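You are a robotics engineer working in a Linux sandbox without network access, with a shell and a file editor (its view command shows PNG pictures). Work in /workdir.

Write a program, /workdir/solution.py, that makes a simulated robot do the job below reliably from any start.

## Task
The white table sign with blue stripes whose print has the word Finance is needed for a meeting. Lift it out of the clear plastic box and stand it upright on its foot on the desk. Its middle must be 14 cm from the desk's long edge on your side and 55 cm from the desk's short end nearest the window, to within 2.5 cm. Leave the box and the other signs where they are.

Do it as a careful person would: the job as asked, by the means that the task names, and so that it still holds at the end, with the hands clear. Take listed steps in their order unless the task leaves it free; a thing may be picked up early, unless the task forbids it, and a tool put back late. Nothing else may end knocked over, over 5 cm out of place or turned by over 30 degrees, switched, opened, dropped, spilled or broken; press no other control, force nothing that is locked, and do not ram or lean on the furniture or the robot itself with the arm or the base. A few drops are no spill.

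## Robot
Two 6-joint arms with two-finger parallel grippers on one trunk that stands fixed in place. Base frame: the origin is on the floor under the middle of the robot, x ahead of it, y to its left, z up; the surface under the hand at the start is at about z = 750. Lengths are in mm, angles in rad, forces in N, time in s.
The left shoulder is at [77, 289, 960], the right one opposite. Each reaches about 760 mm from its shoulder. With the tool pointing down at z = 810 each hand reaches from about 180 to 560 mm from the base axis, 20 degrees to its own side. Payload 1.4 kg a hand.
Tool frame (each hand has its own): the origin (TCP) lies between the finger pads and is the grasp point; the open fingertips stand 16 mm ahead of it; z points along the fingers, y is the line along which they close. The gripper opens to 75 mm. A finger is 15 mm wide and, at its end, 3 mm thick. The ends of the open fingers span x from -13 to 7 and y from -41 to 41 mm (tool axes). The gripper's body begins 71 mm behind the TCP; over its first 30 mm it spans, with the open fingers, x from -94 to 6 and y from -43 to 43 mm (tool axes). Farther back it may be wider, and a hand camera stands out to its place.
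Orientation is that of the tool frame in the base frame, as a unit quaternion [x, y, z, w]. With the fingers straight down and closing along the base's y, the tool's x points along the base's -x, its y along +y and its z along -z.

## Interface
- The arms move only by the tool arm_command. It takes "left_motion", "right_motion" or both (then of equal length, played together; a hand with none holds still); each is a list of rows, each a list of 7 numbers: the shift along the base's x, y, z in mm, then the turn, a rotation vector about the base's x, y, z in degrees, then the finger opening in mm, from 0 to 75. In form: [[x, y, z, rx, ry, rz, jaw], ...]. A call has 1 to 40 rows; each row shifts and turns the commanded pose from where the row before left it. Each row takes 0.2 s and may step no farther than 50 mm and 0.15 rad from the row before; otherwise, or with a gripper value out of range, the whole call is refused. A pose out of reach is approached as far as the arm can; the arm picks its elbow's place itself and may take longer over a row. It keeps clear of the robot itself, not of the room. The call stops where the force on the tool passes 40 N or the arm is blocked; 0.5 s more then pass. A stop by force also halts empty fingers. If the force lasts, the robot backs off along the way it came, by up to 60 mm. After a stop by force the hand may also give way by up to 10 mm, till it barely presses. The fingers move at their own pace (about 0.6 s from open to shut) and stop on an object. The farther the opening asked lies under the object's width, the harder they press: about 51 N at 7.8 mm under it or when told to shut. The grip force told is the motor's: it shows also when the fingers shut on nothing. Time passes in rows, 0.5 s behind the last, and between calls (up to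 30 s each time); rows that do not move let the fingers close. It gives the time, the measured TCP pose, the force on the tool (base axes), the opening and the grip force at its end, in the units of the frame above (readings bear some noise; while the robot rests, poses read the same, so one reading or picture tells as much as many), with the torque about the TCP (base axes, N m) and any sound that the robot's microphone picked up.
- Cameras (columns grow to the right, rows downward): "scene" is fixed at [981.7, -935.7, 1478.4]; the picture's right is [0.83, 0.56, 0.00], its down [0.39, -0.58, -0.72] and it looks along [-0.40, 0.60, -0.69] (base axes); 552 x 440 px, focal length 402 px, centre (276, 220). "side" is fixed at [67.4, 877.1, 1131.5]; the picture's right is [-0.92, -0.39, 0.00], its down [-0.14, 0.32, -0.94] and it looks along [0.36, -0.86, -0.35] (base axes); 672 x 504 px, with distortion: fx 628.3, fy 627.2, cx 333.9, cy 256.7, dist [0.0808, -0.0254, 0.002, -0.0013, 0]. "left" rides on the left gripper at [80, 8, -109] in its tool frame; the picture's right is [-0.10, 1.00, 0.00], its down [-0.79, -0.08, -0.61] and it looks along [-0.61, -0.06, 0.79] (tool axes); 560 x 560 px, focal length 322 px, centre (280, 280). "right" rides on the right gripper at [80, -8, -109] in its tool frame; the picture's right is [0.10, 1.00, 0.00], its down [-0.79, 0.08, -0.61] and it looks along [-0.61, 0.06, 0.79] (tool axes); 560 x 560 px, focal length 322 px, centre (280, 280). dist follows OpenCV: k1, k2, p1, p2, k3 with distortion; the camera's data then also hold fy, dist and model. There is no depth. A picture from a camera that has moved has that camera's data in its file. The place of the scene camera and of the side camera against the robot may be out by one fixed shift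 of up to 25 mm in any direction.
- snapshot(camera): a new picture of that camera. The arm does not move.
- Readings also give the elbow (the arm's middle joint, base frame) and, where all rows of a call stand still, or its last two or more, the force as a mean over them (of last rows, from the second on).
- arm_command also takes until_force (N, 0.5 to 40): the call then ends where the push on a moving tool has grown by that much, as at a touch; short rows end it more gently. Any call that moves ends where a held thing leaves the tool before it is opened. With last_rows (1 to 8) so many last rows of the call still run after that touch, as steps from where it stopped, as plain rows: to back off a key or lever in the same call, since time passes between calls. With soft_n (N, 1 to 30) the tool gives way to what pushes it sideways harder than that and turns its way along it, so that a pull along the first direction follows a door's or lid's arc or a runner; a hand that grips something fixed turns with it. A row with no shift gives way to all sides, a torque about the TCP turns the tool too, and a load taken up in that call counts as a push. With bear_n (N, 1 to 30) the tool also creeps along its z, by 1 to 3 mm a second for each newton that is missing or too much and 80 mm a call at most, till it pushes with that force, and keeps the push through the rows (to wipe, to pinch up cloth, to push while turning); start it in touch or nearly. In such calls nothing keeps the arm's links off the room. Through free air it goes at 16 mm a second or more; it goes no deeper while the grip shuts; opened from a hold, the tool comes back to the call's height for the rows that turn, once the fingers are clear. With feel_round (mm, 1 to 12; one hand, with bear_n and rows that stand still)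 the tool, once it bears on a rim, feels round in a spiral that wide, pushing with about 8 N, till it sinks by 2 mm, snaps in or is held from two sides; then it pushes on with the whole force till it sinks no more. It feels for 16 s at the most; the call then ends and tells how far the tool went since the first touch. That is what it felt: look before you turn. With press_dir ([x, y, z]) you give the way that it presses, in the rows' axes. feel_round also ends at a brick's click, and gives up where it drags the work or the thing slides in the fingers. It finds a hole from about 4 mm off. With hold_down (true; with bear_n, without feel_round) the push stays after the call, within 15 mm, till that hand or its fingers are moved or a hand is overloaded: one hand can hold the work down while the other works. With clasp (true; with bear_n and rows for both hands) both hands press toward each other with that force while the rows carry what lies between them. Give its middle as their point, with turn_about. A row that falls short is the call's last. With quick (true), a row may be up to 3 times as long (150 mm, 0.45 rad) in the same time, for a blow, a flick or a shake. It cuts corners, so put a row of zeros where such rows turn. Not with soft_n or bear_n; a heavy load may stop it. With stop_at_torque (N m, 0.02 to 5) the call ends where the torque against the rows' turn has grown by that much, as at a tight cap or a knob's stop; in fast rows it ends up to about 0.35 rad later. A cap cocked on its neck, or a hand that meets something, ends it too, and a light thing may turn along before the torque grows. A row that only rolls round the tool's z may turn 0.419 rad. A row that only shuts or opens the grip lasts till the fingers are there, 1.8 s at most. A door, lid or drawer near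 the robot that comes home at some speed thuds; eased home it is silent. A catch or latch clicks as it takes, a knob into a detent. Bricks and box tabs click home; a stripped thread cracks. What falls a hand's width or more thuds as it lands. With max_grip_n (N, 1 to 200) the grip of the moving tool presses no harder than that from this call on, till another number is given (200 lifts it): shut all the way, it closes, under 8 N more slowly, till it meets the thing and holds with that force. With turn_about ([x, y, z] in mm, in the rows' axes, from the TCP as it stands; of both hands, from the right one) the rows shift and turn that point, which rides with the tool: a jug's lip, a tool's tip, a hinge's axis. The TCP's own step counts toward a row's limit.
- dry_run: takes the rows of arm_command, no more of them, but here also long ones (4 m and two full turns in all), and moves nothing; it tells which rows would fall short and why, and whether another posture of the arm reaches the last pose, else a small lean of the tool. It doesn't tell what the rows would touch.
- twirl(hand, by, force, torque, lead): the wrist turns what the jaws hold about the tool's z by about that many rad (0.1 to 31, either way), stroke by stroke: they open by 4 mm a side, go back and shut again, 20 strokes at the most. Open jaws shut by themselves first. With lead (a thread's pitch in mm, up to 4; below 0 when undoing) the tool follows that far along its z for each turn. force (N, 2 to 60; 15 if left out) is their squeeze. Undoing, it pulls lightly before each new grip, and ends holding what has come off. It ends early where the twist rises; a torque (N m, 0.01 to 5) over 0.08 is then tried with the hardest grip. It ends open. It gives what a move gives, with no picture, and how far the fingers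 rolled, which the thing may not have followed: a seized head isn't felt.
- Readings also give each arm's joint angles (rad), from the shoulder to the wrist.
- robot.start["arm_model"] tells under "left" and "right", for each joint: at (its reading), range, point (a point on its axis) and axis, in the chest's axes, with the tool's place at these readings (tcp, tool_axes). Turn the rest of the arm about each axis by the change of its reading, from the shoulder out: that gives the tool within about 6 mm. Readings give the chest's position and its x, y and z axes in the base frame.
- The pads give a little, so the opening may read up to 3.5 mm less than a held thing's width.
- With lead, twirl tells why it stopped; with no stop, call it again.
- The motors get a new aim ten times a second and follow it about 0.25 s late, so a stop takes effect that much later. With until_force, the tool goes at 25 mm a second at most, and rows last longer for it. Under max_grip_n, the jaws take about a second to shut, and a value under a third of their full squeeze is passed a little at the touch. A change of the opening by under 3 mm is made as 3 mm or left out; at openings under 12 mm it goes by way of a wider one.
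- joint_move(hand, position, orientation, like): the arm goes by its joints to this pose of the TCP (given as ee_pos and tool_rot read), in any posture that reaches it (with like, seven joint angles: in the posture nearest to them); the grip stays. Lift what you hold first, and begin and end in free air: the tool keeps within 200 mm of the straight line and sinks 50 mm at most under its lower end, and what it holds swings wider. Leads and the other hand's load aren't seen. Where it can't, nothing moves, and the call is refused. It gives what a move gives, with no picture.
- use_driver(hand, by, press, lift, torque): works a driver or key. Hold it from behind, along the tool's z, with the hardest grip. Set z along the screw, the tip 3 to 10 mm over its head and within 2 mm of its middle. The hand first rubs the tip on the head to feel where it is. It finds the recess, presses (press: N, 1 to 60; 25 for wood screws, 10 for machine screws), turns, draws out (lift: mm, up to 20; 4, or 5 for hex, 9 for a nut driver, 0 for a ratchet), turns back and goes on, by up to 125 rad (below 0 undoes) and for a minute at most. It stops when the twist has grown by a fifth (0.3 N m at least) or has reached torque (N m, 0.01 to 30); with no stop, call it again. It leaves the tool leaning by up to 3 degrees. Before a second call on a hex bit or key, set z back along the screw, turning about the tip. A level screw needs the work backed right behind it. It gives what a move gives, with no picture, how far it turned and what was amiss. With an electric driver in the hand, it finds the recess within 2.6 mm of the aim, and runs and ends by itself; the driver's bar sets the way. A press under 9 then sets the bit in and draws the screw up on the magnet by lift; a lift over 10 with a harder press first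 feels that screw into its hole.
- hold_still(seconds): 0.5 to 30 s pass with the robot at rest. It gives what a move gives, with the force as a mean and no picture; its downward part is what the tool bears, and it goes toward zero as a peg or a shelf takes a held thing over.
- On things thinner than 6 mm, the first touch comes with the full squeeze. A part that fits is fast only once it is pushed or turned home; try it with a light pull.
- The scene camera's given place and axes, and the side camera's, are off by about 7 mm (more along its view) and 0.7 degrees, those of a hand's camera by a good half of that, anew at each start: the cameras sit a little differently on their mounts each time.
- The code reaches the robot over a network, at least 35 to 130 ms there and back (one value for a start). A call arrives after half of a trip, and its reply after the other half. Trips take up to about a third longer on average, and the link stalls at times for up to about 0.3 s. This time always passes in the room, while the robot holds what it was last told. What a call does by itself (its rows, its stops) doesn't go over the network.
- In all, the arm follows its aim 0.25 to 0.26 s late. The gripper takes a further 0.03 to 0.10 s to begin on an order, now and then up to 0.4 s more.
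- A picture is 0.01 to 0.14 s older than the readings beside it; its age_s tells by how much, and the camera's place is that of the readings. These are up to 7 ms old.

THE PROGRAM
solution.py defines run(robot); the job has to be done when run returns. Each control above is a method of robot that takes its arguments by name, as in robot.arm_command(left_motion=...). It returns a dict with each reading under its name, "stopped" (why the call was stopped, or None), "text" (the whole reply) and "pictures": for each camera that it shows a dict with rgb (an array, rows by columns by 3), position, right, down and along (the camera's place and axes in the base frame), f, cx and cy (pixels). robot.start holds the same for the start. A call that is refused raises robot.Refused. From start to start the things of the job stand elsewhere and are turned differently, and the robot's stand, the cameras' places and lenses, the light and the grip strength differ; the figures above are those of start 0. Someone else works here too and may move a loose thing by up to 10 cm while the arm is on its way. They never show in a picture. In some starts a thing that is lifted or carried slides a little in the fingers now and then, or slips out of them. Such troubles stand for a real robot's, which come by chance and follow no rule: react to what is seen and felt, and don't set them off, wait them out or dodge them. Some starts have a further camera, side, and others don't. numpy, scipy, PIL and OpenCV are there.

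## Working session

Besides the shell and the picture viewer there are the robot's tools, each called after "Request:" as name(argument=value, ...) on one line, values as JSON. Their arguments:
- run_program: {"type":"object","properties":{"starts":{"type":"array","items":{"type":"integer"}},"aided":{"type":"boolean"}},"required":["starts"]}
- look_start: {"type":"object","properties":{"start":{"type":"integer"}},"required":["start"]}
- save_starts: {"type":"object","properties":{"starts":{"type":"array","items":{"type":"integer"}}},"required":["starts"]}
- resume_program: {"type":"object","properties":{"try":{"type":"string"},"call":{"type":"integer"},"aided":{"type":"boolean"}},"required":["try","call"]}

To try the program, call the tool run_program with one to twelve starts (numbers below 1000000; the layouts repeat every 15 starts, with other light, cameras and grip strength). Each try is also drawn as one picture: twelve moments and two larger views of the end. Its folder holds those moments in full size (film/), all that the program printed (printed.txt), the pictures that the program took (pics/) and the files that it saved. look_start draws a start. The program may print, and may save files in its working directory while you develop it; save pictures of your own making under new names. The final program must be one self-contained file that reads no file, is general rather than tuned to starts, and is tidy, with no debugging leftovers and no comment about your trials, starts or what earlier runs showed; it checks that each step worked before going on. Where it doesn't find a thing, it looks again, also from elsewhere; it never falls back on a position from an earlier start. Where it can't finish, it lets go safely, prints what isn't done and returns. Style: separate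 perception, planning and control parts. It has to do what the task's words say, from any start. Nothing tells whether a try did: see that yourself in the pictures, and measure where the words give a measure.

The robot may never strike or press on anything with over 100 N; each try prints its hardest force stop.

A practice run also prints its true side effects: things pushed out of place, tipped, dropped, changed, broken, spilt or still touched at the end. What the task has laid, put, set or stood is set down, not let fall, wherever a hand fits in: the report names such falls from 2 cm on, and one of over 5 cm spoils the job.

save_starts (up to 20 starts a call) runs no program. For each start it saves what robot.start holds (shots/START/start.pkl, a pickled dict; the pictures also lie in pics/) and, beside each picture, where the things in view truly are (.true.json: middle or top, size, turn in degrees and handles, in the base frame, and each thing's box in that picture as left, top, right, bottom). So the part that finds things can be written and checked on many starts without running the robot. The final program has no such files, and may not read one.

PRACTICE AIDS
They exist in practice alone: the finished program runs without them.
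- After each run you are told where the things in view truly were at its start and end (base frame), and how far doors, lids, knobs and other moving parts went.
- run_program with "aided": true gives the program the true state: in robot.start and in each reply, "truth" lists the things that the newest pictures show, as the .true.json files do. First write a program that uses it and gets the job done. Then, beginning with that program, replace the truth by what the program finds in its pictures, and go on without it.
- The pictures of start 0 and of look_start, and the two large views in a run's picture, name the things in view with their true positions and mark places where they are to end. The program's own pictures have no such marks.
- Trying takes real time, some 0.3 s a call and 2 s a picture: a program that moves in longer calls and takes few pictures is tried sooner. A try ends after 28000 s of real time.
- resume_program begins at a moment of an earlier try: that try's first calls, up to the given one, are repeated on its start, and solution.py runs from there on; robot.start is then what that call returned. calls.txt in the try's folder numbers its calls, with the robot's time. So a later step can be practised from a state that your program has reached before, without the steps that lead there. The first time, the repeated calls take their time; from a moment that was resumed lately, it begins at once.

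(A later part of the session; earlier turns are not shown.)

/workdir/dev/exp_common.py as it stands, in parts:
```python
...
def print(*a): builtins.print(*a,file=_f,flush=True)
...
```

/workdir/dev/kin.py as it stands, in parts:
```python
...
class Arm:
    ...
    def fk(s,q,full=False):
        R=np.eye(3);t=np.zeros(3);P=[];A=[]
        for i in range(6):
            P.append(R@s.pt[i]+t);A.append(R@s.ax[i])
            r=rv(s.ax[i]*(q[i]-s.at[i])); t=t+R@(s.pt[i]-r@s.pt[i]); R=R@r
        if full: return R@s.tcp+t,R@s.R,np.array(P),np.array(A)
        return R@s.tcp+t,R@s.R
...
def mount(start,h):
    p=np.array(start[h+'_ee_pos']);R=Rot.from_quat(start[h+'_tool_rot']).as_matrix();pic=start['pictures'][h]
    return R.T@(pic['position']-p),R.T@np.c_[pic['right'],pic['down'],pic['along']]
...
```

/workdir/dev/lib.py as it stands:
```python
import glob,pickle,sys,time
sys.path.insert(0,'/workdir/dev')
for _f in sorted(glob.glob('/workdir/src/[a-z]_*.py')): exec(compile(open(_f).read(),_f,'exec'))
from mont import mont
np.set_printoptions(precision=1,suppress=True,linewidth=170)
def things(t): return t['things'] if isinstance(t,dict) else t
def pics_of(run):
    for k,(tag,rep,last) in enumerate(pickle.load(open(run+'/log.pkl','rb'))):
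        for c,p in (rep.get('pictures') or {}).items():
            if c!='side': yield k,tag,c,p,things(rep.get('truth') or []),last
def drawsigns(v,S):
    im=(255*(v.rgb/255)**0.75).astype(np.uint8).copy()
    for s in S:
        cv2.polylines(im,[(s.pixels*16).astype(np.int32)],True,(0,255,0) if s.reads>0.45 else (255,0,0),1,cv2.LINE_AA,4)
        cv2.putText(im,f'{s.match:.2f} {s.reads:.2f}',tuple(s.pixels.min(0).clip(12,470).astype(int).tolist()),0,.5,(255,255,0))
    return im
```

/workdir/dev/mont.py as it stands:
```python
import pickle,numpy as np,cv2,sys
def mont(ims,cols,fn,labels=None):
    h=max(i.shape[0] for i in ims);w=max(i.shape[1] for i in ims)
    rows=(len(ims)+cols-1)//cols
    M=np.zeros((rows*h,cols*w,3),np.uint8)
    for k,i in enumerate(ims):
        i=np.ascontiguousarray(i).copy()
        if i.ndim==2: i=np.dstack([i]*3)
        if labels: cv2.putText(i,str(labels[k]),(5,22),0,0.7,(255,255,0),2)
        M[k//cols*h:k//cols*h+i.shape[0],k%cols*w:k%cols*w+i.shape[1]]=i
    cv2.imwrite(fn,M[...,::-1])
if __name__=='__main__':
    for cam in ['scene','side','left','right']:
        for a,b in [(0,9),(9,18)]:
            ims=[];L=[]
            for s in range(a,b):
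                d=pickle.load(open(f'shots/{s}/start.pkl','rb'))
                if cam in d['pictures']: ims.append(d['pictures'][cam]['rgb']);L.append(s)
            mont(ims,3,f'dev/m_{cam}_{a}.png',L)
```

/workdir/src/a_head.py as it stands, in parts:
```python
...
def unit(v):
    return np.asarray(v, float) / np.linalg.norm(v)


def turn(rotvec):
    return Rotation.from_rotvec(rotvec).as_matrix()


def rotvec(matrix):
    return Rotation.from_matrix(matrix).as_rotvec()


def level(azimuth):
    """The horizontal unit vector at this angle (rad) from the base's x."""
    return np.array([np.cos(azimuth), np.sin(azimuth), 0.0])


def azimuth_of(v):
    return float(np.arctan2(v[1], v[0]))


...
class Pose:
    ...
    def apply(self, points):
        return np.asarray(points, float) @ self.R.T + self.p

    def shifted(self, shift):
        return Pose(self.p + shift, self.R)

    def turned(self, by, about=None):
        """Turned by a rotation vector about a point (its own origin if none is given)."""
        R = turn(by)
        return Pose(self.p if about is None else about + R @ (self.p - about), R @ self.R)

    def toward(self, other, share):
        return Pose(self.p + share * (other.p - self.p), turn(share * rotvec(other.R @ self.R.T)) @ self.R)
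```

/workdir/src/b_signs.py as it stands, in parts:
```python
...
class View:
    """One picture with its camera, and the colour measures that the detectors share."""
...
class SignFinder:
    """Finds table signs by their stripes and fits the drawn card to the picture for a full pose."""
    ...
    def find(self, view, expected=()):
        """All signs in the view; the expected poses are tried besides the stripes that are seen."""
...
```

```bash
cd /workdir/dev && cat > vs.py <<'E'
from lib import *
from kin import *
from scipy.optimize import minimize
from scipy.special import logsumexp
st=pickle.load(open('/workdir/shots/0/start.pkl','rb'))
arm=Arm(st,'right'); mp,mR=mount(st,'right')
def margin(p,R,P):
    c=p+R@mp; C=R@mR
    l=(P-c)@C; u=280+322*l[:,0]/np.maximum(l[:,2],50); v=280+322*l[:,1]/np.maximum(l[:,2],50)
    m=np.minimum.reduce([u,560-u,v,385-v,(215+1.3*np.abs(u-280)-v)*0.6])
    return m,c,np.c_[u,v]
rng=np.random.default_rng(0)
for goal in ([340,-150],[390,-200],[440,-250],[340,-250]):
    g=np.array([*goal,750.]); ex=g[0]-140; ey=g[1]-550; u=level(np.radians(-50))
    P=np.array([g+u*100*a+[0,0,h] for a in(-1,1) for h in (0,107)]+[[ex,g[1]-150,750],[ex,ey+200,750],[ex+50,ey,750],[ex+200,ey,750]])
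    res=[]
    def f(q):
        p,R=arm.fk(q); m,c,_=margin(p,R,P)
        return 10*logsumexp(-m/10)+ max(0,950-p[2])+max(0,c[2]-1300)+max(0,60-c[0])
    C=[]
    for k in range(3000):
        q0=np.array([rng.uniform(-1.5,.5),rng.uniform(-1,.5),rng.uniform(.5,2.2),rng.uniform(.5,1.4),rng.uniform(.8,2.3),rng.uniform(-1.9,1.9)]); C.append((f(q0),q0))
    C.sort(key=lambda x:x[0])
    for _,q0 in C[:5]:
        r=minimize(f,q0,bounds=arm.rng+[.1,-.1],method='SLSQP',options=dict(maxiter=100))
        res.append((r.fun,r.x))
    res.sort(key=lambda x:x[0])
    for fun,q in res[:3]:
        p,R=arm.fk(q);m,c,uv=margin(p,R,P)
        print(goal,round(-fun),'q',np.round(q,2).tolist(),'tcp',p,'cam',c,'toolz',np.round(R[:,2],2).tolist(),'toolx',np.round(R[:,0],2).tolist())
    print(margin(*arm.fk(res[0][1]),P)[2].round().tolist())
E
python3 vs.py 2>&1 | grep -v Warn
```

```text
[340, -150] 30 q [0.52, -0.75, 2.2, 1.44, 1.76, 1.21] tcp [ 161.  -230.5 1000. ] cam [  65.5 -181.7 1081.8] toolz [0.3, -0.04, -0.95] toolx [-0.72, 0.64, -0.26]
[340, -150] 22 q [-1.32, 0.25, 1.66, 1.44, 1.12, -1.74] tcp [ 164.3 -576.7  950. ] cam [  60.  -639.1 1008.5] toolz [0.38, 0.29, -0.88] toolx [-0.84, -0.29, -0.46]
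[340, -150] 22 q [-1.32, 0.25, 1.66, 1.44, 1.12, -1.75] tcp [ 164.3 -576.7  950. ] cam [  60.  -639.1 1008.6] toolz [0.38, 0.29, -0.88] toolx [-0.84, -0.29, -0.46]
[[445.0, 48.0], [509.0, 101.0], [352.0, 210.0], [376.0, 268.0], [212.0, 130.0], [95.0, 224.0], [49.0, 302.0], [131.0, 331.0]]
[390, -200] 40 q [0.03, -0.85, 2.15, 1.44, 1.66, 0.67] tcp [ 164.7 -284.3 1020.4] cam [  60.  -235.6 1090.2] toolz [0.39, -0.08, -0.92] toolx [-0.72, 0.59, -0.36]
[390, -200] 27 q [-1.39, 0.37, 1.53, 1.44, 0.99, -1.8] tcp [ 174.3 -616.2  950.2] cam [  60.  -672.9  994.1] toolz [0.51, 0.26, -0.82] toolx [-0.78, -0.27, -0.57]
[390, -200] 21 q [0.86, -0.04, 1.46, 1.44, 2.05, 1.96] tcp [ 304.2  -79.1 1092. ] cam [ 217.6    1.6 1156.8] toolz [0.51, -0.12, -0.85] toolx [-0.31, 0.9, -0.31]
[[452.0, 57.0], [502.0, 119.0], [353.0, 195.0], [374.0, 252.0], [234.0, 120.0], [115.0, 201.0], [63.0, 270.0], [138.0, 299.0]]
[440, -250] 50 q [-0.23, -0.82, 2.02, 1.44, 1.64, 0.33] tcp [ 171.  -323.2 1052.4] cam [  60.  -271.5 1109.1] toolz [0.45, -0.18, -0.87] toolx [-0.72, 0.5, -0.47]
[440, -250] 50 q [-0.24, -0.82, 2.02, 1.44, 1.64, 0.32] tcp [ 171.  -323.6 1052.5] cam [  60.  -272.  1109.3] toolz [0.45, -0.18, -0.87] toolx [-0.73, 0.5, -0.47]
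[440, -250] 47 q [0.12, -0.89, 2.14, 1.39, 1.86, 0.61] tcp [ 173.9 -309.1 1031.7] cam [  60.  -255.2 1079.9] toolz [0.49, -0.22, -0.84] toolx [-0.7, 0.46, -0.54]
[[465.0, 65.0], [494.0, 134.0], [359.0, 179.0], [369.0, 234.0], [258.0, 99.0], [140.0, 160.0], [83.0, 217.0], [147.0, 251.0]]
[340, -250] 29 q [0.44, -0.87, 2.33, 1.44, 1.96, 1.13] tcp [ 157.6 -282.5  976.1] cam [  60.  -213.3 1038.6] toolz [0.37, -0.24, -0.9] toolx [-0.66, 0.62, -0.44]
[340, -250] 21 q [0.79, -0.0, 1.55, 1.44, 2.05, 1.96] tcp [ 311.  -103.5 1053.5] cam [ 236.1  -11.6 1118. ] toolz [0.42, -0.22, -0.88] toolx [-0.28, 0.89, -0.36]
[340, -250] 9 q [-0.92, -0.43, 1.85, 1.44, 1.43, -1.04] tcp [ 165.1 -459.7 1054.3] cam [  60.  -466.3 1138.7] toolz [0.28, -0.13, -0.95] toolx [-0.95, -0.16, -0.26]
[[467.0, 41.0], [511.0, 132.0], [358.0, 200.0], [369.0, 269.0], [207.0, 124.0], [104.0, 203.0], [73.0, 263.0], [148.0, 290.0]]
```

```bash
cd /workdir && cat > src/e_arm.py <<'E'


# ============================================================================================
# Planning
# ============================================================================================

def tool_axes(heading, tilt, roll=0.0):
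    """Fingers down, then tilted toward the heading, then rolled about their own line."""
    return turn(heading * UP) @ turn([0, -tilt, 0]) @ np.diag([-1.0, 1, -1]) @ turn([0, 0, roll])


class Arm:
    """The kinematics of one arm, from the model that the robot gives."""

    LIMIT_MARGIN = 0.04

    def __init__(self, start, hand):
        model = start["arm_model"][hand]
        self.turning = np.flatnonzero(np.ptp(model["range"], axis=1) > 0)
        chest = Pose(np.array(start["chest position"]), Rotation.from_matrix(np.transpose(start["chest axes"])).as_matrix())
        self.rest = np.array(model["at"])[self.turning]
        self.limits = np.array(model["range"])[self.turning].T
        self.points = chest.apply(np.array(model["point"])[self.turning])
        self.axes = np.array([unit(chest.R @ axis) for axis in np.array(model["axis"])[self.turning]])
        self.tool = chest @ Pose(np.array(model["tcp"]), Rotation.from_matrix(np.transpose(model["tool_axes"])).as_matrix())
        self.base = self.points[0] * [1, 1, 0]

    def _chain(self, joints):
        link, points, axes = Pose(np.zeros(3), np.eye(3)), [], []
        for point, axis, R in zip(self.points, self.axes, turn(self.axes * (joints - self.rest)[:, None])):
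            points.append(link.apply(point))
            axes.append(link.R @ axis)
            link = link @ Pose(point - R @ point, R)
        return link @ self.tool, np.array(points), np.array(axes)

    def forward(self, joints):
        return self._chain(joints)[0]

    def nearest(self, target, seed=None, margin=0.0):
        """The joints that bring the tool nearest to the target, and by how much it falls short."""
        joints = (self.rest if seed is None else seed).copy()
        low, high = self.limits[0] + margin, self.limits[1] - margin
        for _ in range(60):
            tool, points, axes = self._chain(joints)
            error = np.concatenate([target.p - tool.p, 200 * rotvec(target.R @ tool.R.T)])
            jacobian = np.vstack([np.cross(axes, tool.p - points).T, 200 * axes.T])
            step = np.linalg.solve(jacobian.T @ jacobian + 50 * np.eye(len(joints)), jacobian.T @ error)
            moved = np.clip(joints + step * min(1, 0.4 / (np.abs(step).max() + 1e-9)), low, high)
            if np.abs(moved - joints).max() < 2e-4:
                break
            joints = moved
        return joints, float(np.linalg.norm(error))

    def reaches(self, target, spare=0.0):
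        """Whether the target is in reach, also when it lies that much farther out."""
        outward = unit((target.p - self.base) * [1, 1, 0])
        return self.nearest(target.shifted(spare * outward), margin=self.LIMIT_MARGIN)[1] < 1.5

    def station(self, azimuth, radius, z, tilt, swing=0.0):
        """A tool pose round the arm's base; swing turns the heading away from straight outward."""
        return Pose(self.base + radius * level(azimuth) + z * UP, tool_axes(azimuth + swing, tilt))

    def azimuth(self, point):
        return azimuth_of(point - self.base)
E
cat > src/g_control.py <<'E'


# ============================================================================================
# Control
# ============================================================================================

class Unfinished(Exception):
    """A step didn't work and there is no way on."""


class Hands:
    """Moves the arms. Each move starts from the measured pose, which takes out the joints' sag."""

    ROW_TURN, MAX_ROWS = 0.13, 40

    def __init__(self, robot):
        self.robot, self.readings = robot, robot.start
        self.arms = {hand: Arm(robot.start, hand) for hand in ("left", "right")}
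        self.jaw = {hand: min(75.0, robot.start[hand + "_width"]) for hand in self.arms}

    def pose(self, hand):
        return Pose(np.array(self.readings[hand + "_ee_pos"]), Rotation.from_quat(self.readings[hand + "_tool_rot"]).as_matrix())

    def width(self, hand):
        return self.readings[hand + "_width"]

    def force(self, hand):
        return np.array(self.readings[hand + "_force"])

    def look(self, hand):
        return View(self.robot.snapshot(camera=hand)["pictures"][hand])

    def _play(self, paths, **options):
        """Runs the hands along lists of poses of equal length; tells why it stopped, if it did."""
        rows = {hand + "_motion": [[*(b.p - a.p).tolist(), *np.degrees(rotvec(b.R @ a.R.T)).tolist(), float(self.jaw[hand])]
                                   for a, b in zip(path, path[1:])] for hand, path in paths.items()}
        for first in range(0, max(map(len, rows.values())), self.MAX_ROWS):
            part = {name: motion[first:first + self.MAX_ROWS] for name, motion in rows.items()}
            self.readings = self.robot.arm_command(**part, **options)
            if self.readings["stopped"]:
                break
        return self.readings["stopped"]

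    def _glide(self, curves, row_length, **options):
        """Follows curves (functions from 0..1 to a pose) with a soft start and a soft stop."""
        count = 2
        while True:
            shares = np.linspace(0, 1, count + 1)
            paths = {hand: [curve(s * s * (3 - 2 * s)) for s in shares] for hand, curve in curves.items()}
            excess = max(max(np.linalg.norm(b.p - a.p) / row_length, np.linalg.norm(rotvec(b.R @ a.R.T)) / self.ROW_TURN)
                         for path in paths.values() for a, b in zip(path, path[1:]))
            if excess <= 1:
                return self._play({hand: path + path[-1:] for hand, path in paths.items()}, **options)
            count = max(count + 1, int(count * excess))

    def _by_joints(self, hand, target):
        arm = self.arms[hand]
        start, _ = arm.nearest(self.pose(hand), np.array(self.readings[hand + "_joint angles"])[arm.turning])
        end, _ = arm.nearest(target, start, arm.LIMIT_MARGIN)
        return lambda share: arm.forward(start + share * (end - start))

    def travel(self, row_length=45.0, **targets):
        """Takes one or both hands through free air, by ways that their joints allow."""
        return self._glide({hand: self._by_joints(hand, target) for hand, target in targets.items()}, row_length)

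    def straight(self, hand, target, row_length=25.0, **options):
        start = self.pose(hand)
        return self._glide({hand: lambda share: start.toward(target, share)}, row_length, **options)

    def swing(self, hand, azimuth):
        """Turns the arm at its base alone, so that the other joints keep their errors."""
        start, arm = self.pose(hand), self.arms[hand]
        angle = azimuth - arm.azimuth(start.p)
        return self._glide({hand: lambda share: start.turned(share * angle * UP, about=arm.base)}, 45.0)

    def set_jaw(self, hand, width):
        self.jaw[hand] = width
        self._play({hand: [self.pose(hand)] * 4})
E
cat > dev/rec.py <<'E'

# ---- development only
import pickle as _pickle, builtins as _b, time as _time
np.set_printoptions(precision=1,suppress=True,linewidth=170)
_dbg=open('dbg.txt','w')
def dbg(*a): _b.print(*a,file=_dbg,flush=True)
class Rec:
    def __init__(s,robot):
        s.r=robot; s.start=robot.start; s.last=robot.start; s.log=[('start',robot.start,robot.start)]; s.tag=''; s.n=0; s.truth=robot.start.get('truth')
    def __getattr__(s,name):
        def call(**kw):
            import sys
            f=sys._getframe(1); names=[]
            while f and f.f_code.co_name!='run': names.append(f.f_code.co_name); f=f.f_back
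            tag=s.tag or '/'.join(n for n in names[::-1] if not n.startswith('_') and n not in('call','<listcomp>','job'))
            rep=getattr(s.r,name)(**kw); s.n+=1
            if 'left_ee_pos' in rep: s.last=rep
            if rep.get('truth'): s.truth=rep['truth']
            s.log.append((tag,rep,s.last))
            if name=='arm_command':
                for h in('left','right'):
                    if h+'_motion' in kw:
                        m=np.array(kw[h+'_motion'])
                        dbg(f'{s.n:3d}',tag,h[0],'t',rep['time'],'n',len(m),'d',m[:,:3].sum(0),'at',np.array(rep[h+'_ee_pos']),'F',rep[h+'_force'],'w',rep[h+'_width'],rep['stopped'] or '','REACH' if 'out of reach' in rep['text'] else '',s.sign())
            else: dbg(f'{s.n:3d}',tag,name,kw)
            return rep
        return call
    def sign(s):
        if not s.truth: return ''
        T=s.truth['things'] if isinstance(s.truth,dict) else s.truth
        if not hasattr(s,'at'):
            b=[t for t in T if t['name']=='clear storage box']
            if not b: return ''
            s.at=np.array(b[0]['centre']); s.others=[np.array(t['centre']) for t in T if t['name']=='table sign' and np.linalg.norm(s.at-t['centre'])>150]
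        S=[t for t in T if t['name']=='table sign' and all(np.linalg.norm(o-t['centre'])>8 for o in s.others)]
        if not S: return ''
        t=min(S,key=lambda t:np.linalg.norm(s.at-t['centre'])); s.at=np.array(t['centre'])
        return f"| S {np.array(t['centre'])} y{t['yaw']:.0f} t{t['tilt']} foot{t['foot_top_z'][0]:.0f}"
    def save(s): _pickle.dump(s.log,open('log.pkl','wb'))
E
cat > dev/exp6.py <<'E'
def run(robot):
    r=Rec(robot)
    try: go(r)
    finally: r.save()
def go(r):
    H=Hands(r); d=np.radians; L,R=H.arms['left'],H.arms['right']
    H.jaw={'left':0,'right':0}
    H._glide({h:(lambda s,p=H.pose(h):p.shifted(s*(1020-p.p[2])*UP)) for h in H.arms},45)
    H.travel(left=L.station(d(17),335,1070,d(26),d(-52)),right=R.station(d(50),235,1020,d(16)))
    r.tag='survey'; v=H.look('left')
    r.tag='sweep'
    for a in (50,20,-10,-40,-70):
        if a!=50: H.swing('right',d(a))
        H.look('right')
    dbg(r.last['right_joint angles'])
    S=[s for s in SignFinder().find(v) if s.reads>0.45]
    if not S: dbg('NOT FOUND'); return
    p=S[0].pose; yaw=(azimuth_of(p.R[:,0])+np.pi/2)%np.pi-np.pi/2
    g=p.p*[1,1,0]-58*level(yaw)+816*UP
    for roll in (40,-40):
        r.tag=f'look{roll}'
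        H.travel(left=Pose(g+135*UP,tool_axes(yaw,d(35),d(roll)))); H.look('left')
    r.tag='back'; H.swing('right',d(-10)); H.look('right')
E
cat src/[a-z]_*.py dev/rec.py dev/exp6.py > solution.py
cd dev && python3 -c "
from lib import *
st=pickle.load(open('/workdir/shots/0/start.pkl','rb'));d=np.radians
R=Arm(st,'right');L=Arm(st,'left')
for r,z,t in [(235,1020,16),(220,1020,16),(220,1040,20),(250,1040,18),(235,1000,12)]:
    t0=time.time();q,e=R.nearest(R.station(d(50),r,z,d(t)),margin=.04);print(r,z,t,q.round(2).tolist(),e,time.time()-t0)
print(L.nearest(L.station(d(17),335,1070,d(26),d(-52))))
for x,y in [(620,242),(570,72),(473,219),(520,338)]:
  for roll in(40,-40): print(L.nearest(Pose(np.array([x-58,y,951.]),tool_axes(0,d(35),d(roll)))))
"
```

```text
235 1020 16 [0.87, -0.22, 1.85, 1.23, 1.57, -0.0] 0.0001988705168178525 0.0012462139129638672
220 1020 16 [0.87, -0.27, 1.89, 1.25, 1.57, -0.0] 0.0003028988057957604 0.0009131431579589844
220 1040 20 [0.87, -0.32, 1.85, 1.26, 1.57, -0.0] 0.0005321093532842758 0.0009379386901855469
250 1040 18 [0.87, -0.18, 1.74, 1.27, 1.57, -0.0] 0.00018668951124171417 0.0008640289306640625
235 1000 12 [0.87, -0.16, 1.88, 1.22, 1.57, -0.0] 0.00016146782143057064 0.0009121894836425781
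(array([-0.4,  0.2,  1.3,  1.4,  1.2, -0.9]), 0.0030040942660928293)
(array([ 0.2,  0.5,  1.4,  0.6,  1.7, -0.5]), 0.0002847891765593386)
(array([0.1, 0.5, 1.4, 0.6, 1.6, 0.8]), 0.002790559098147971)
(array([ 0.6,  0.6,  1.2,  0.8,  1.9, -0.2]), 0.003290493377752886)
(array([0.5, 0.5, 1.4, 0.7, 1.8, 1.1]), 0.0010749203537445478)
(array([ 0.4,  0. ,  2. ,  0.5,  1.8, -0.4]), 0.02042811797945163)
(array([ 0.2, -0.1,  2.1,  0.5,  1.7,  0.8]), 0.0005121772201422115)
(array([-0. ,  0.1,  1.9,  0.5,  1.6, -0.7]), 0.010537162752261058)
(array([-0.2,  0.1,  1.9,  0.5,  1.5,  0.5]), 0.006719655336073793)
```

```bash
cd /workdir && sed -i 's/R.station(d(50),235,1020,d(16))/R.station(d(50),220,1040,d(13))/' dev/exp6.py && cat src/[a-z]_*.py dev/rec.py dev/exp6.py > solution.py && cd dev && python3 -c "
from lib import *
st=pickle.load(open('/workdir/shots/0/start.pkl','rb'));d=np.radians
R=Arm(st,'right');print(R.nearest(R.station(d(50),220,1040,d(13)),margin=.04)[0].round(2).tolist())"
```

```text
[0.87, -0.21, 1.75, 1.37, 1.57, -0.0]
```

Request:
run_program(starts=[0,1,2,3,4,6,8,9], aided=true)

```text
start 0: the program crashed; ended at 2 s after 1 calls; force stops 0; side effects: none; picture: runs/007_start0/film.png
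truly, at the start (base frame, mm): table sign middle [570.0, 72.0, 808.0], turned 0.0 degrees; right desk top [540.0, -130.0, 750.0], turned -90.0 degrees; right latch of the clear box middle [571.0, -134.0, 860.0], turned to 158.0 degrees (shut 0.0, open 158.0); clear storage box middle [569.0, 74.0, 822.0], turned -89.0 degrees; left latch of the clear box middle [567.0, 282.0, 860.0], turned to 158.0 degrees (shut 0.0, open 158.0); table sign middle [446.0, -569.0, 804.0], turned 174.0 degrees; table sign middle [761.0, -377.0, 804.0], turned -67.0 degrees
truly, at the end (base frame, mm): table sign middle [570.0, 72.0, 808.0], turned 0.0 degrees; right desk top [540.0, -130.0, 750.0], turned -90.0 degrees; right latch of the clear box middle [571.0, -134.0, 860.0], turned to 158.0 degrees (shut 0.0, open 158.0); clear storage box middle [569.0, 74.0, 822.0], turned -89.0 degrees; left latch of the clear box middle [567.0, 282.0, 860.0], turned to 158.0 degrees (shut 0.0, open 158.0); table sign middle [446.0, -569.0, 804.0], turned 174.0 degrees
truly, parts that move: right latch of the clear box turns from 0 (shut) to 158 (open) degrees: 158 at the start, 158 to 158 on the way, 158 at the end; left latch of the clear box turns from 0 (shut) to 158 (open) degrees: 158 at the start, 158 to 158 on the way, 158 at the end
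Traceback (most recent call last):
  File "solution.py", line 554, in run
    try: go(r)
         ~~^^^
  File "solution.py", line 559, in go
    H._glide({h:(lambda s,p=H.pose(h):p.shifted(s*(1020-p.p[2])*UP)) for h in H.arms},45)
    ~~~~~~~~^^^^^^^^^^^^^^^^^^^^^^^^^^^^^^^^^^^^^^^^^^^^^^^^^^^^^^^^^^^^^^^^^^^^^^^^^^^^^
  File "solution.py", line 487, in _glide
    return self._play({hand: path + path[-1:] for hand, path in paths.items()}, **options)
           ~~~~~~~~~~^^^^^^^^^^^^^^^^^^^^^^^^^^^^^^^^^^^^^^^^^^^^^^^^^^^^^^^^^^^^^^^^^^^^^
  File "solution.py", line 473, in _play
    self.readings = self.robot.arm_command(**part, **options)
                    ~~~~~~~~~~~~~~~~~~~~~~^^^^^^^^^^^^^^^^^^^
  File "solution.py", line 536, in call
    dbg(f'{s.n:3d}',tag,h[0],'t',rep['time'],'n',len(m),'d',m[:,:3].sum(0),'at',np.array(rep[h+'_ee_pos']),'F',rep[h+'_force'],'w',rep[h+'_width'],rep['stopped'] or '','REACH' if 'out of reach' in rep['text'] else '',s.sign())
                                                                                                                                                                                                                         ~~~~~~^^
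  File "solution.py", line 547, in sign
    S=[t for t in T if t['name']=='table sign' and all(np.linalg.norm(o-t['centre'])>8 for o in s.others)]
                                                                                                ^^^^^^^^
TypeError: 'function' object is not iterable

start 1: the program crashed; ended at 2 s after 1 calls; force stops 0; side effects: none; picture: runs/007_start1/film.png
truly, at the start (base frame, mm): table sign middle [520.0, 238.0, 808.0], turned 0.0 degrees; right desk top [490.0, -130.0, 750.0], turned -90.0 degrees; left latch of the clear box middle [517.0, 448.0, 860.0], turned to 158.0 degrees (shut 0.0, open 158.0); right latch of the clear box middle [521.0, 32.0, 860.0], turned to 158.0 degrees (shut 0.0, open 158.0); table sign middle [600.0, 650.0, 804.0], turned -76.0 degrees; table sign middle [396.0, -403.0, 804.0], turned 174.0 degrees; clear storage box middle [519.0, 240.0, 822.0], turned -89.0 degrees
truly, at the end (base frame, mm): table sign middle [520.0, 238.0, 808.0], turned 0.0 degrees; right desk top [490.0, -130.0, 750.0], turned -90.0 degrees; left latch of the clear box middle [517.0, 448.0, 860.0], turned to 158.0 degrees (shut 0.0, open 158.0); right latch of the clear box middle [521.0, 32.0, 860.0], turned to 158.0 degrees (shut 0.0, open 158.0); table sign middle [396.0, -403.0, 804.0], turned 174.0 degrees; table sign middle [600.0, 650.0, 804.0], turned -76.0 degrees; clear storage box middle [519.0, 240.0, 822.0], turned -89.0 degrees
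truly, parts that move: left latch of the clear box turns from 0 (shut) to 158 (open) degrees: 158 at the start, 158 to 158 on the way, 158 at the end; right latch of the clear box turns from 0 (shut) to 158 (open) degrees: 158 at the start, 158 to 158 on the way, 158 at the end
Traceback (most recent call last):
  File "solution.py", line 554, in run
    try: go(r)
         ~~^^^
  File "solution.py", line 559, in go
    H._glide({h:(lambda s,p=H.pose(h):p.shifted(s*(1020-p.p[2])*UP)) for h in H.arms},45)
    ~~~~~~~~^^^^^^^^^^^^^^^^^^^^^^^^^^^^^^^^^^^^^^^^^^^^^^^^^^^^^^^^^^^^^^^^^^^^^^^^^^^^^
  File "solution.py", line 487, in _glide
    return self._play({hand: path + path[-1:] for hand, path in paths.items()}, **options)
           ~~~~~~~~~~^^^^^^^^^^^^^^^^^^^^^^^^^^^^^^^^^^^^^^^^^^^^^^^^^^^^^^^^^^^^^^^^^^^^^
  File "solution.py", line 473, in _play
    self.readings = self.robot.arm_command(**part, **options)
                    ~~~~~~~~~~~~~~~~~~~~~~^^^^^^^^^^^^^^^^^^^
  File "solution.py", line 536, in call
    dbg(f'{s.n:3d}',tag,h[0],'t',rep['time'],'n',len(m),'d',m[:,:3].sum(0),'at',np.array(rep[h+'_ee_pos']),'F',rep[h+'_force'],'w',rep[h+'_width'],rep['stopped'] or '','REACH' if 'out of reach' in rep['text'] else '',s.sign())
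                                                                                                                                                                                                                         ~~~~~~^^
  File "solution.py", line 547, in sign
    S=[t for t in T if t['name']=='table sign' and all(np.linalg.norm(o-t['centre'])>8 for o in s.others)]
                                                                                                ^^^^^^^^
TypeError: 'function' object is not iterable

start 2: the program crashed; ended at 2 s after 1 calls; force stops 0; side effects: none; picture: runs/007_start2/film.png
truly, at the start (base frame, mm): table sign middle [473.0, 219.0, 808.0], turned 0.0 degrees; right desk top [540.0, -80.0, 750.0], turned -90.0 degrees; left latch of the clear box middle [470.0, 429.0, 860.0], turned to 158.0 degrees (shut 0.0, open 158.0); right latch of the clear box middle [474.0, 13.0, 860.0], turned to 158.0 degrees (shut 0.0, open 158.0); clear storage box middle [472.0, 221.0, 822.0], turned -89.0 degrees; table sign middle [349.0, -421.0, 804.0], turned 174.0 degrees; table sign middle [650.0, 700.0, 804.0], turned -76.0 degrees
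truly, at the end (base frame, mm): table sign middle [473.0, 219.0, 808.0], turned 0.0 degrees; right desk top [540.0, -80.0, 750.0], turned -90.0 degrees; left latch of the clear box middle [470.0, 429.0, 860.0], turned to 158.0 degrees (shut 0.0, open 158.0); right latch of the clear box middle [474.0, 13.0, 860.0], turned to 158.0 degrees (shut 0.0, open 158.0); table sign middle [349.0, -421.0, 804.0], turned 174.0 degrees; clear storage box middle [472.0, 221.0, 822.0], turned -89.0 degrees; table sign middle [650.0, 700.0, 804.0], turned -76.0 degrees
truly, parts that move: left latch of the clear box turns from 0 (shut) to 158 (open) degrees: 158 at the start, 158 to 158 on the way, 158 at the end; right latch of the clear box turns from 0 (shut) to 158 (open) degrees: 158 at the start, 158 to 158 on the way, 158 at the end
Traceback (most recent call last):
  File "solution.py", line 554, in run
    try: go(r)
         ~~^^^
  File "solution.py", line 559, in go
    H._glide({h:(lambda s,p=H.pose(h):p.shifted(s*(1020-p.p[2])*UP)) for h in H.arms},45)
    ~~~~~~~~^^^^^^^^^^^^^^^^^^^^^^^^^^^^^^^^^^^^^^^^^^^^^^^^^^^^^^^^^^^^^^^^^^^^^^^^^^^^^
  File "solution.py", line 487, in _glide
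    return self._play({hand: path + path[-1:] for hand, path in paths.items()}, **options)
           ~~~~~~~~~~^^^^^^^^^^^^^^^^^^^^^^^^^^^^^^^^^^^^^^^^^^^^^^^^^^^^^^^^^^^^^^^^^^^^^
  File "solution.py", line 473, in _play
    self.readings = self.robot.arm_command(**part, **options)
                    ~~~~~~~~~~~~~~~~~~~~~~^^^^^^^^^^^^^^^^^^^
  File "solution.py", line 536, in call
    dbg(f'{s.n:3d}',tag,h[0],'t',rep['time'],'n',len(m),'d',m[:,:3].sum(0),'at',np.array(rep[h+'_ee_pos']),'F',rep[h+'_force'],'w',rep[h+'_width'],rep['stopped'] or '','REACH' if 'out of reach' in rep['text'] else '',s.sign())
                                                                                                                                                                                                                         ~~~~~~^^
  File "solution.py", line 547, in sign
    S=[t for t in T if t['name']=='table sign' and all(np.linalg.norm(o-t['centre'])>8 for o in s.others)]
                                                                                                ^^^^^^^^
TypeError: 'function' object is not iterable

start 3: the program crashed; ended at 2 s after 1 calls; force stops 0; side effects: none; picture: runs/007_start3/film.png
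truly, at the start (base frame, mm): table sign middle [520.0, 326.0, 808.0], turned 0.0 degrees; right desk top [490.0, -80.0, 750.0], turned -90.0 degrees; left latch of the clear box middle [517.0, 536.0, 860.0], turned to 158.0 degrees (shut 0.0, open 158.0); right latch of the clear box middle [521.0, 120.0, 860.0], turned to 158.0 degrees (shut 0.0, open 158.0); clear storage box middle [519.0, 328.0, 822.0], turned -89.0 degrees; table sign middle [396.0, -315.0, 804.0], turned 174.0 degrees; table sign middle [600.0, 700.0, 804.0], turned -76.0 degrees
truly, at the end (base frame, mm): table sign middle [520.0, 326.0, 808.0], turned 0.0 degrees; right desk top [490.0, -80.0, 750.0], turned -90.0 degrees; left latch of the clear box middle [517.0, 536.0, 860.0], turned to 158.0 degrees (shut 0.0, open 158.0); right latch of the clear box middle [521.0, 120.0, 860.0], turned to 158.0 degrees (shut 0.0, open 158.0); table sign middle [396.0, -315.0, 804.0], turned 174.0 degrees; clear storage box middle [519.0, 328.0, 822.0], turned -89.0 degrees; table sign middle [600.0, 700.0, 804.0], turned -76.0 degrees
truly, parts that move: left latch of the clear box turns from 0 (shut) to 158 (open) degrees: 158 at the start, 158 to 158 on the way, 158 at the end; right latch of the clear box turns from 0 (shut) to 158 (open) degrees: 158 at the start, 158 to 158 on the way, 158 at the end
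Traceback (most recent call last):
  File "solution.py", line 554, in run
    try: go(r)
         ~~^^^
  File "solution.py", line 559, in go
    H._glide({h:(lambda s,p=H.pose(h):p.shifted(s*(1020-p.p[2])*UP)) for h in H.arms},45)
    ~~~~~~~~^^^^^^^^^^^^^^^^^^^^^^^^^^^^^^^^^^^^^^^^^^^^^^^^^^^^^^^^^^^^^^^^^^^^^^^^^^^^^
  File "solution.py", line 487, in _glide
    return self._play({hand: path + path[-1:] for hand, path in paths.items()}, **options)
           ~~~~~~~~~~^^^^^^^^^^^^^^^^^^^^^^^^^^^^^^^^^^^^^^^^^^^^^^^^^^^^^^^^^^^^^^^^^^^^^
  File "solution.py", line 473, in _play
    self.readings = self.robot.arm_command(**part, **options)
                    ~~~~~~~~~~~~~~~~~~~~~~^^^^^^^^^^^^^^^^^^^
  File "solution.py", line 536, in call
    dbg(f'{s.n:3d}',tag,h[0],'t',rep['time'],'n',len(m),'d',m[:,:3].sum(0),'at',np.array(rep[h+'_ee_pos']),'F',rep[h+'_force'],'w',rep[h+'_width'],rep['stopped'] or '','REACH' if 'out of reach' in rep['text'] else '',s.sign())
                                                                                                                                                                                                                         ~~~~~~^^
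  File "solution.py", line 547, in sign
    S=[t for t in T if t['name']=='table sign' and all(np.linalg.norm(o-t['centre'])>8 for o in s.others)]
                                                                                                ^^^^^^^^
TypeError: 'function' object is not iterable

start 4: the program crashed; ended at 2 s after 1 calls; force stops 0; side effects: none; picture: runs/007_start4/film.png
truly, at the start (base frame, mm): table sign middle [620.0, 242.0, 808.0], turned 0.0 degrees; right desk top [590.0, -180.0, 750.0], turned -90.0 degrees; table sign middle [496.0, -399.0, 804.0], turned 174.0 degrees; left latch of the clear box middle [617.0, 452.0, 860.0], turned to 158.0 degrees (shut 0.0, open 158.0); right latch of the clear box middle [621.0, 36.0, 860.0], turned to 158.0 degrees (shut 0.0, open 158.0); table sign middle [700.0, 600.0, 804.0], turned -76.0 degrees; clear storage box middle [619.0, 244.0, 822.0], turned -89.0 degrees
truly, at the end (base frame, mm): table sign middle [620.0, 242.0, 808.0], turned 0.0 degrees; right desk top [590.0, -180.0, 750.0], turned -90.0 degrees; left latch of the clear box middle [617.0, 452.0, 860.0], turned to 158.0 degrees (shut 0.0, open 158.0); table sign middle [496.0, -399.0, 804.0], turned 174.0 degrees; right latch of the clear box middle [621.0, 36.0, 860.0], turned to 158.0 degrees (shut 0.0, open 158.0); table sign middle [700.0, 600.0, 804.0], turned -76.0 degrees; clear storage box middle [619.0, 244.0, 822.0], turned -89.0 degrees
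truly, parts that move: left latch of the clear box turns from 0 (shut) to 158 (open) degrees: 158 at the start, 158 to 158 on the way, 158 at the end; right latch of the clear box turns from 0 (shut) to 158 (open) degrees: 158 at the start, 158 to 158 on the way, 158 at the end
Traceback (most recent call last):
  File "solution.py", line 554, in run
    try: go(r)
         ~~^^^
  File "solution.py", line 559, in go
    H._glide({h:(lambda s,p=H.pose(h):p.shifted(s*(1020-p.p[2])*UP)) for h in H.arms},45)
    ~~~~~~~~^^^^^^^^^^^^^^^^^^^^^^^^^^^^^^^^^^^^^^^^^^^^^^^^^^^^^^^^^^^^^^^^^^^^^^^^^^^^^
  File "solution.py", line 487, in _glide
    return self._play({hand: path + path[-1:] for hand, path in paths.items()}, **options)
           ~~~~~~~~~~^^^^^^^^^^^^^^^^^^^^^^^^^^^^^^^^^^^^^^^^^^^^^^^^^^^^^^^^^^^^^^^^^^^^^
  File "solution.py", line 473, in _play
    self.readings = self.robot.arm_command(**part, **options)
                    ~~~~~~~~~~~~~~~~~~~~~~^^^^^^^^^^^^^^^^^^^
  File "solution.py", line 536, in call
    dbg(f'{s.n:3d}',tag,h[0],'t',rep['time'],'n',len(m),'d',m[:,:3].sum(0),'at',np.array(rep[h+'_ee_pos']),'F',rep[h+'_force'],'w',rep[h+'_width'],rep['stopped'] or '','REACH' if 'out of reach' in rep['text'] else '',s.sign())
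                                                                                                                                                                                                                         ~~~~~~^^
  File "solution.py", line 547, in sign
    S=[t for t in T if t['name']=='table sign' and all(np.linalg.norm(o-t['centre'])>8 for o in s.others)]
                                                                                                ^^^^^^^^
TypeError: 'function' object is not iterable

start 6: the program crashed; ended at 2 s after 1 calls; force stops 0; side effects: none; picture: runs/007_start6/film.png
truly, at the start (base frame, mm): table sign middle [520.0, 212.0, 808.0], turned 0.0 degrees; right desk top [490.0, -180.0, 750.0], turned -90.0 degrees; left latch of the clear box middle [517.0, 422.0, 860.0], turned to 158.0 degrees (shut 0.0, open 158.0); right latch of the clear box middle [521.0, 6.0, 860.0], turned to 158.0 degrees (shut 0.0, open 158.0); table sign middle [396.0, -429.0, 804.0], turned 174.0 degrees; clear storage box middle [519.0, 214.0, 822.0], turned -89.0 degrees; table sign middle [600.0, 600.0, 804.0], turned -76.0 degrees
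truly, at the end (base frame, mm): table sign middle [520.0, 212.0, 808.0], turned 0.0 degrees; right desk top [490.0, -180.0, 750.0], turned -90.0 degrees; left latch of the clear box middle [517.0, 422.0, 860.0], turned to 158.0 degrees (shut 0.0, open 158.0); right latch of the clear box middle [521.0, 6.0, 860.0], turned to 158.0 degrees (shut 0.0, open 158.0); table sign middle [396.0, -429.0, 804.0], turned 174.0 degrees; clear storage box middle [519.0, 214.0, 822.0], turned -89.0 degrees; table sign middle [600.0, 600.0, 804.0], turned -76.0 degrees
truly, parts that move: left latch of the clear box turns from 0 (shut) to 158 (open) degrees: 158 at the start, 158 to 158 on the way, 158 at the end; right latch of the clear box turns from 0 (shut) to 158 (open) degrees: 158 at the start, 158 to 158 on the way, 158 at the end
Traceback (most recent call last):
  File "solution.py", line 554, in run
    try: go(r)
         ~~^^^
  File "solution.py", line 559, in go
    H._glide({h:(lambda s,p=H.pose(h):p.shifted(s*(1020-p.p[2])*UP)) for h in H.arms},45)
    ~~~~~~~~^^^^^^^^^^^^^^^^^^^^^^^^^^^^^^^^^^^^^^^^^^^^^^^^^^^^^^^^^^^^^^^^^^^^^^^^^^^^^
  File "solution.py", line 487, in _glide
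    return self._play({hand: path + path[-1:] for hand, path in paths.items()}, **options)
           ~~~~~~~~~~^^^^^^^^^^^^^^^^^^^^^^^^^^^^^^^^^^^^^^^^^^^^^^^^^^^^^^^^^^^^^^^^^^^^^
  File "solution.py", line 473, in _play
    self.readings = self.robot.arm_command(**part, **options)
                    ~~~~~~~~~~~~~~~~~~~~~~^^^^^^^^^^^^^^^^^^^
  File "solution.py", line 536, in call
    dbg(f'{s.n:3d}',tag,h[0],'t',rep['time'],'n',len(m),'d',m[:,:3].sum(0),'at',np.array(rep[h+'_ee_pos']),'F',rep[h+'_force'],'w',rep[h+'_width'],rep['stopped'] or '','REACH' if 'out of reach' in rep['text'] else '',s.sign())
                                                                                                                                                                                                                         ~~~~~~^^
  File "solution.py", line 547, in sign
    S=[t for t in T if t['name']=='table sign' and all(np.linalg.norm(o-t['centre'])>8 for o in s.others)]
                                                                                                ^^^^^^^^
TypeError: 'function' object is not iterable

start 8: the program crashed; ended at 1 s after 1 calls; force stops 0; side effects: none; picture: runs/007_start8/film.png
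truly, at the start (base frame, mm): table sign middle [570.0, 236.0, 808.0], turned 0.0 degrees; right desk top [540.0, -130.0, 750.0], turned -90.0 degrees; left latch of the clear box middle [567.0, 446.0, 860.0], turned to 158.0 degrees (shut 0.0, open 158.0); right latch of the clear box middle [571.0, 30.0, 860.0], turned to 158.0 degrees (shut 0.0, open 158.0); table sign middle [650.0, 650.0, 804.0], turned -76.0 degrees; clear storage box middle [569.0, 238.0, 822.0], turned -89.0 degrees; table sign middle [446.0, -405.0, 804.0], turned 174.0 degrees
truly, at the end (base frame, mm): table sign middle [570.0, 236.0, 808.0], turned 0.0 degrees; right desk top [540.0, -130.0, 750.0], turned -90.0 degrees; left latch of the clear box middle [567.0, 446.0, 860.0], turned to 158.0 degrees (shut 0.0, open 158.0); right latch of the clear box middle [571.0, 30.0, 860.0], turned to 158.0 degrees (shut 0.0, open 158.0); table sign middle [650.0, 650.0, 804.0], turned -76.0 degrees; clear storage box middle [569.0, 238.0, 822.0], turned -89.0 degrees; table sign middle [446.0, -405.0, 804.0], turned 174.0 degrees
truly, parts that move: left latch of the clear box turns from 0 (shut) to 158 (open) degrees: 158 at the start, 158 to 158 on the way, 158 at the end; right latch of the clear box turns from 0 (shut) to 158 (open) degrees: 158 at the start, 158 to 158 on the way, 158 at the end
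Traceback (most recent call last):
  File "solution.py", line 554, in run
    try: go(r)
         ~~^^^
  File "solution.py", line 559, in go
    H._glide({h:(lambda s,p=H.pose(h):p.shifted(s*(1020-p.p[2])*UP)) for h in H.arms},45)
    ~~~~~~~~^^^^^^^^^^^^^^^^^^^^^^^^^^^^^^^^^^^^^^^^^^^^^^^^^^^^^^^^^^^^^^^^^^^^^^^^^^^^^
  File "solution.py", line 487, in _glide
    return self._play({hand: path + path[-1:] for hand, path in paths.items()}, **options)
           ~~~~~~~~~~^^^^^^^^^^^^^^^^^^^^^^^^^^^^^^^^^^^^^^^^^^^^^^^^^^^^^^^^^^^^^^^^^^^^^
  File "solution.py", line 473, in _play
    self.readings = self.robot.arm_command(**part, **options)
                    ~~~~~~~~~~~~~~~~~~~~~~^^^^^^^^^^^^^^^^^^^
  File "solution.py", line 536, in call
    dbg(f'{s.n:3d}',tag,h[0],'t',rep['time'],'n',len(m),'d',m[:,:3].sum(0),'at',np.array(rep[h+'_ee_pos']),'F',rep[h+'_force'],'w',rep[h+'_width'],rep['stopped'] or '','REACH' if 'out of reach' in rep['text'] else '',s.sign())
                                                                                                                                                                                                                         ~~~~~~^^
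  File "solution.py", line 547, in sign
    S=[t for t in T if t['name']=='table sign' and all(np.linalg.norm(o-t['centre'])>8 for o in s.others)]
                                                                                                ^^^^^^^^
TypeError: 'function' object is not iterable

start 9: the program crashed; ended at 1 s after 1 calls; force stops 0; side effects: none; picture: runs/007_start9/film.png
truly, at the start (base frame, mm): table sign middle [520.0, 338.0, 808.0], turned 0.0 degrees; right desk top [490.0, -80.0, 750.0], turned -90.0 degrees; clear storage box middle [519.0, 340.0, 822.0], turned -89.0 degrees; right latch of the clear box middle [521.0, 132.0, 860.0], turned to 158.0 degrees (shut 0.0, open 158.0); left latch of the clear box middle [517.0, 548.0, 860.0], turned to 158.0 degrees (shut 0.0, open 158.0); table sign middle [396.0, -303.0, 804.0], turned 174.0 degrees
truly, at the end (base frame, mm): table sign middle [520.0, 338.0, 808.0], turned 0.0 degrees; right desk top [490.0, -80.0, 750.0], turned -90.0 degrees; clear storage box middle [519.0, 340.0, 822.0], turned -89.0 degrees; right latch of the clear box middle [521.0, 132.0, 860.0], turned to 158.0 degrees (shut 0.0, open 158.0); left latch of the clear box middle [517.0, 548.0, 860.0], turned to 158.0 degrees (shut 0.0, open 158.0); table sign middle [396.0, -303.0, 804.0], turned 174.0 degrees
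truly, parts that move: right latch of the clear box turns from 0 (shut) to 158 (open) degrees: 158 at the start, 158 to 158 on the way, 158 at the end; left latch of the clear box turns from 0 (shut) to 158 (open) degrees: 158 at the start, 158 to 158 on the way, 158 at the end
Traceback (most recent call last):
  File "solution.py", line 554, in run
    try: go(r)
         ~~^^^
  File "solution.py", line 559, in go
    H._glide({h:(lambda s,p=H.pose(h):p.shifted(s*(1020-p.p[2])*UP)) for h in H.arms},45)
    ~~~~~~~~^^^^^^^^^^^^^^^^^^^^^^^^^^^^^^^^^^^^^^^^^^^^^^^^^^^^^^^^^^^^^^^^^^^^^^^^^^^^^
  File "solution.py", line 487, in _glide
    return self._play({hand: path + path[-1:] for hand, path in paths.items()}, **options)
           ~~~~~~~~~~^^^^^^^^^^^^^^^^^^^^^^^^^^^^^^^^^^^^^^^^^^^^^^^^^^^^^^^^^^^^^^^^^^^^^
  File "solution.py", line 473, in _play
    self.readings = self.robot.arm_command(**part, **options)
                    ~~~~~~~~~~~~~~~~~~~~~~^^^^^^^^^^^^^^^^^^^
  File "solution.py", line 536, in call
    dbg(f'{s.n:3d}',tag,h[0],'t',rep['time'],'n',len(m),'d',m[:,:3].sum(0),'at',np.array(rep[h+'_ee_pos']),'F',rep[h+'_force'],'w',rep[h+'_width'],rep['stopped'] or '','REACH' if 'out of reach' in rep['text'] else '',s.sign())
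                                                                                                                                                                                                                         ~~~~~~^^
  File "solution.py", line 547, in sign
    S=[t for t in T if t['name']=='table sign' and all(np.linalg.norm(o-t['centre'])>8 for o in s.others)]
                                                                                                ^^^^^^^^
TypeError: 'function' object is not iterable
```

```bash
cd /workdir && rm -rf runs/007_* && python3 - <<'E'
s=open('dev/rec.py').read()
s=s.replace("s.tag=''; s.n=0;","s.tag=''; s.n=0; s.at=None;").replace("if not hasattr(s,'at'):","if s.at is None:")
s+='''
def recorded(body):
    def run(robot):
        r=Rec(robot)
        try: body(r)
        except Exception as e:
            import traceback; dbg(traceback.format_exc()); _b.print('CRASH',repr(e))
        finally: r.save()
    return run
'''
open('dev/rec.py','w').write(s)
s=open('dev/exp6.py').read()
s=s[s.index('def go(r)'):]+'run=recorded(go)\n'
open('dev/exp6.py','w').write(s)
E
cat src/[a-z]_*.py dev/rec.py dev/exp6.py > solution.py
```

```text
(no output)
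```

Request:
run_program(starts=[0], aided=true)

```text
start 0: the program ran to its end; ended at 25 s after 18 calls; force stops 0; side effects: none; picture: runs/008_start0/film.png
truly, at the start (base frame, mm): table sign middle [570.0, 72.0, 808.0], turned 0.0 degrees; right desk top [540.0, -130.0, 750.0], turned -90.0 degrees; right latch of the clear box middle [571.0, -134.0, 860.0], turned to 158.0 degrees (shut 0.0, open 158.0); clear storage box middle [569.0, 74.0, 822.0], turned -89.0 degrees; left latch of the clear box middle [567.0, 282.0, 860.0], turned to 158.0 degrees (shut 0.0, open 158.0); table sign middle [446.0, -569.0, 804.0], turned 174.0 degrees; table sign middle [761.0, -377.0, 804.0], turned -67.0 degrees
truly, at the end (base frame, mm): table sign middle [570.0, 72.0, 808.0], turned 0.0 degrees; right desk top [540.0, -130.0, 750.0], turned -90.0 degrees; clear storage box middle [569.0, 74.0, 822.0], turned -89.0 degrees; right latch of the clear box middle [571.0, -134.0, 860.0], turned to 158.0 degrees (shut 0.0, open 158.0); left latch of the clear box middle [567.0, 282.0, 860.0], turned to 158.0 degrees (shut 0.0, open 158.0); table sign middle [446.0, -569.0, 804.0], turned 174.0 degrees; right cable flap middle [858.0, -52.0, 752.0], turned to -0.0 degrees (shut 0.0, open 100.0)
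truly, parts that move: right latch of the clear box turns from 0 (shut) to 158 (open) degrees: 158 at the start, 158 to 158 on the way, 158 at the end; left latch of the clear box turns from 0 (shut) to 158 (open) degrees: 158 at the start, 158 to 158 on the way, 158 at the end; right cable flap turns from 0 (shut) to 100 (open) degrees: -0 at the start, -0 to -0 on the way, -0 at the end
```

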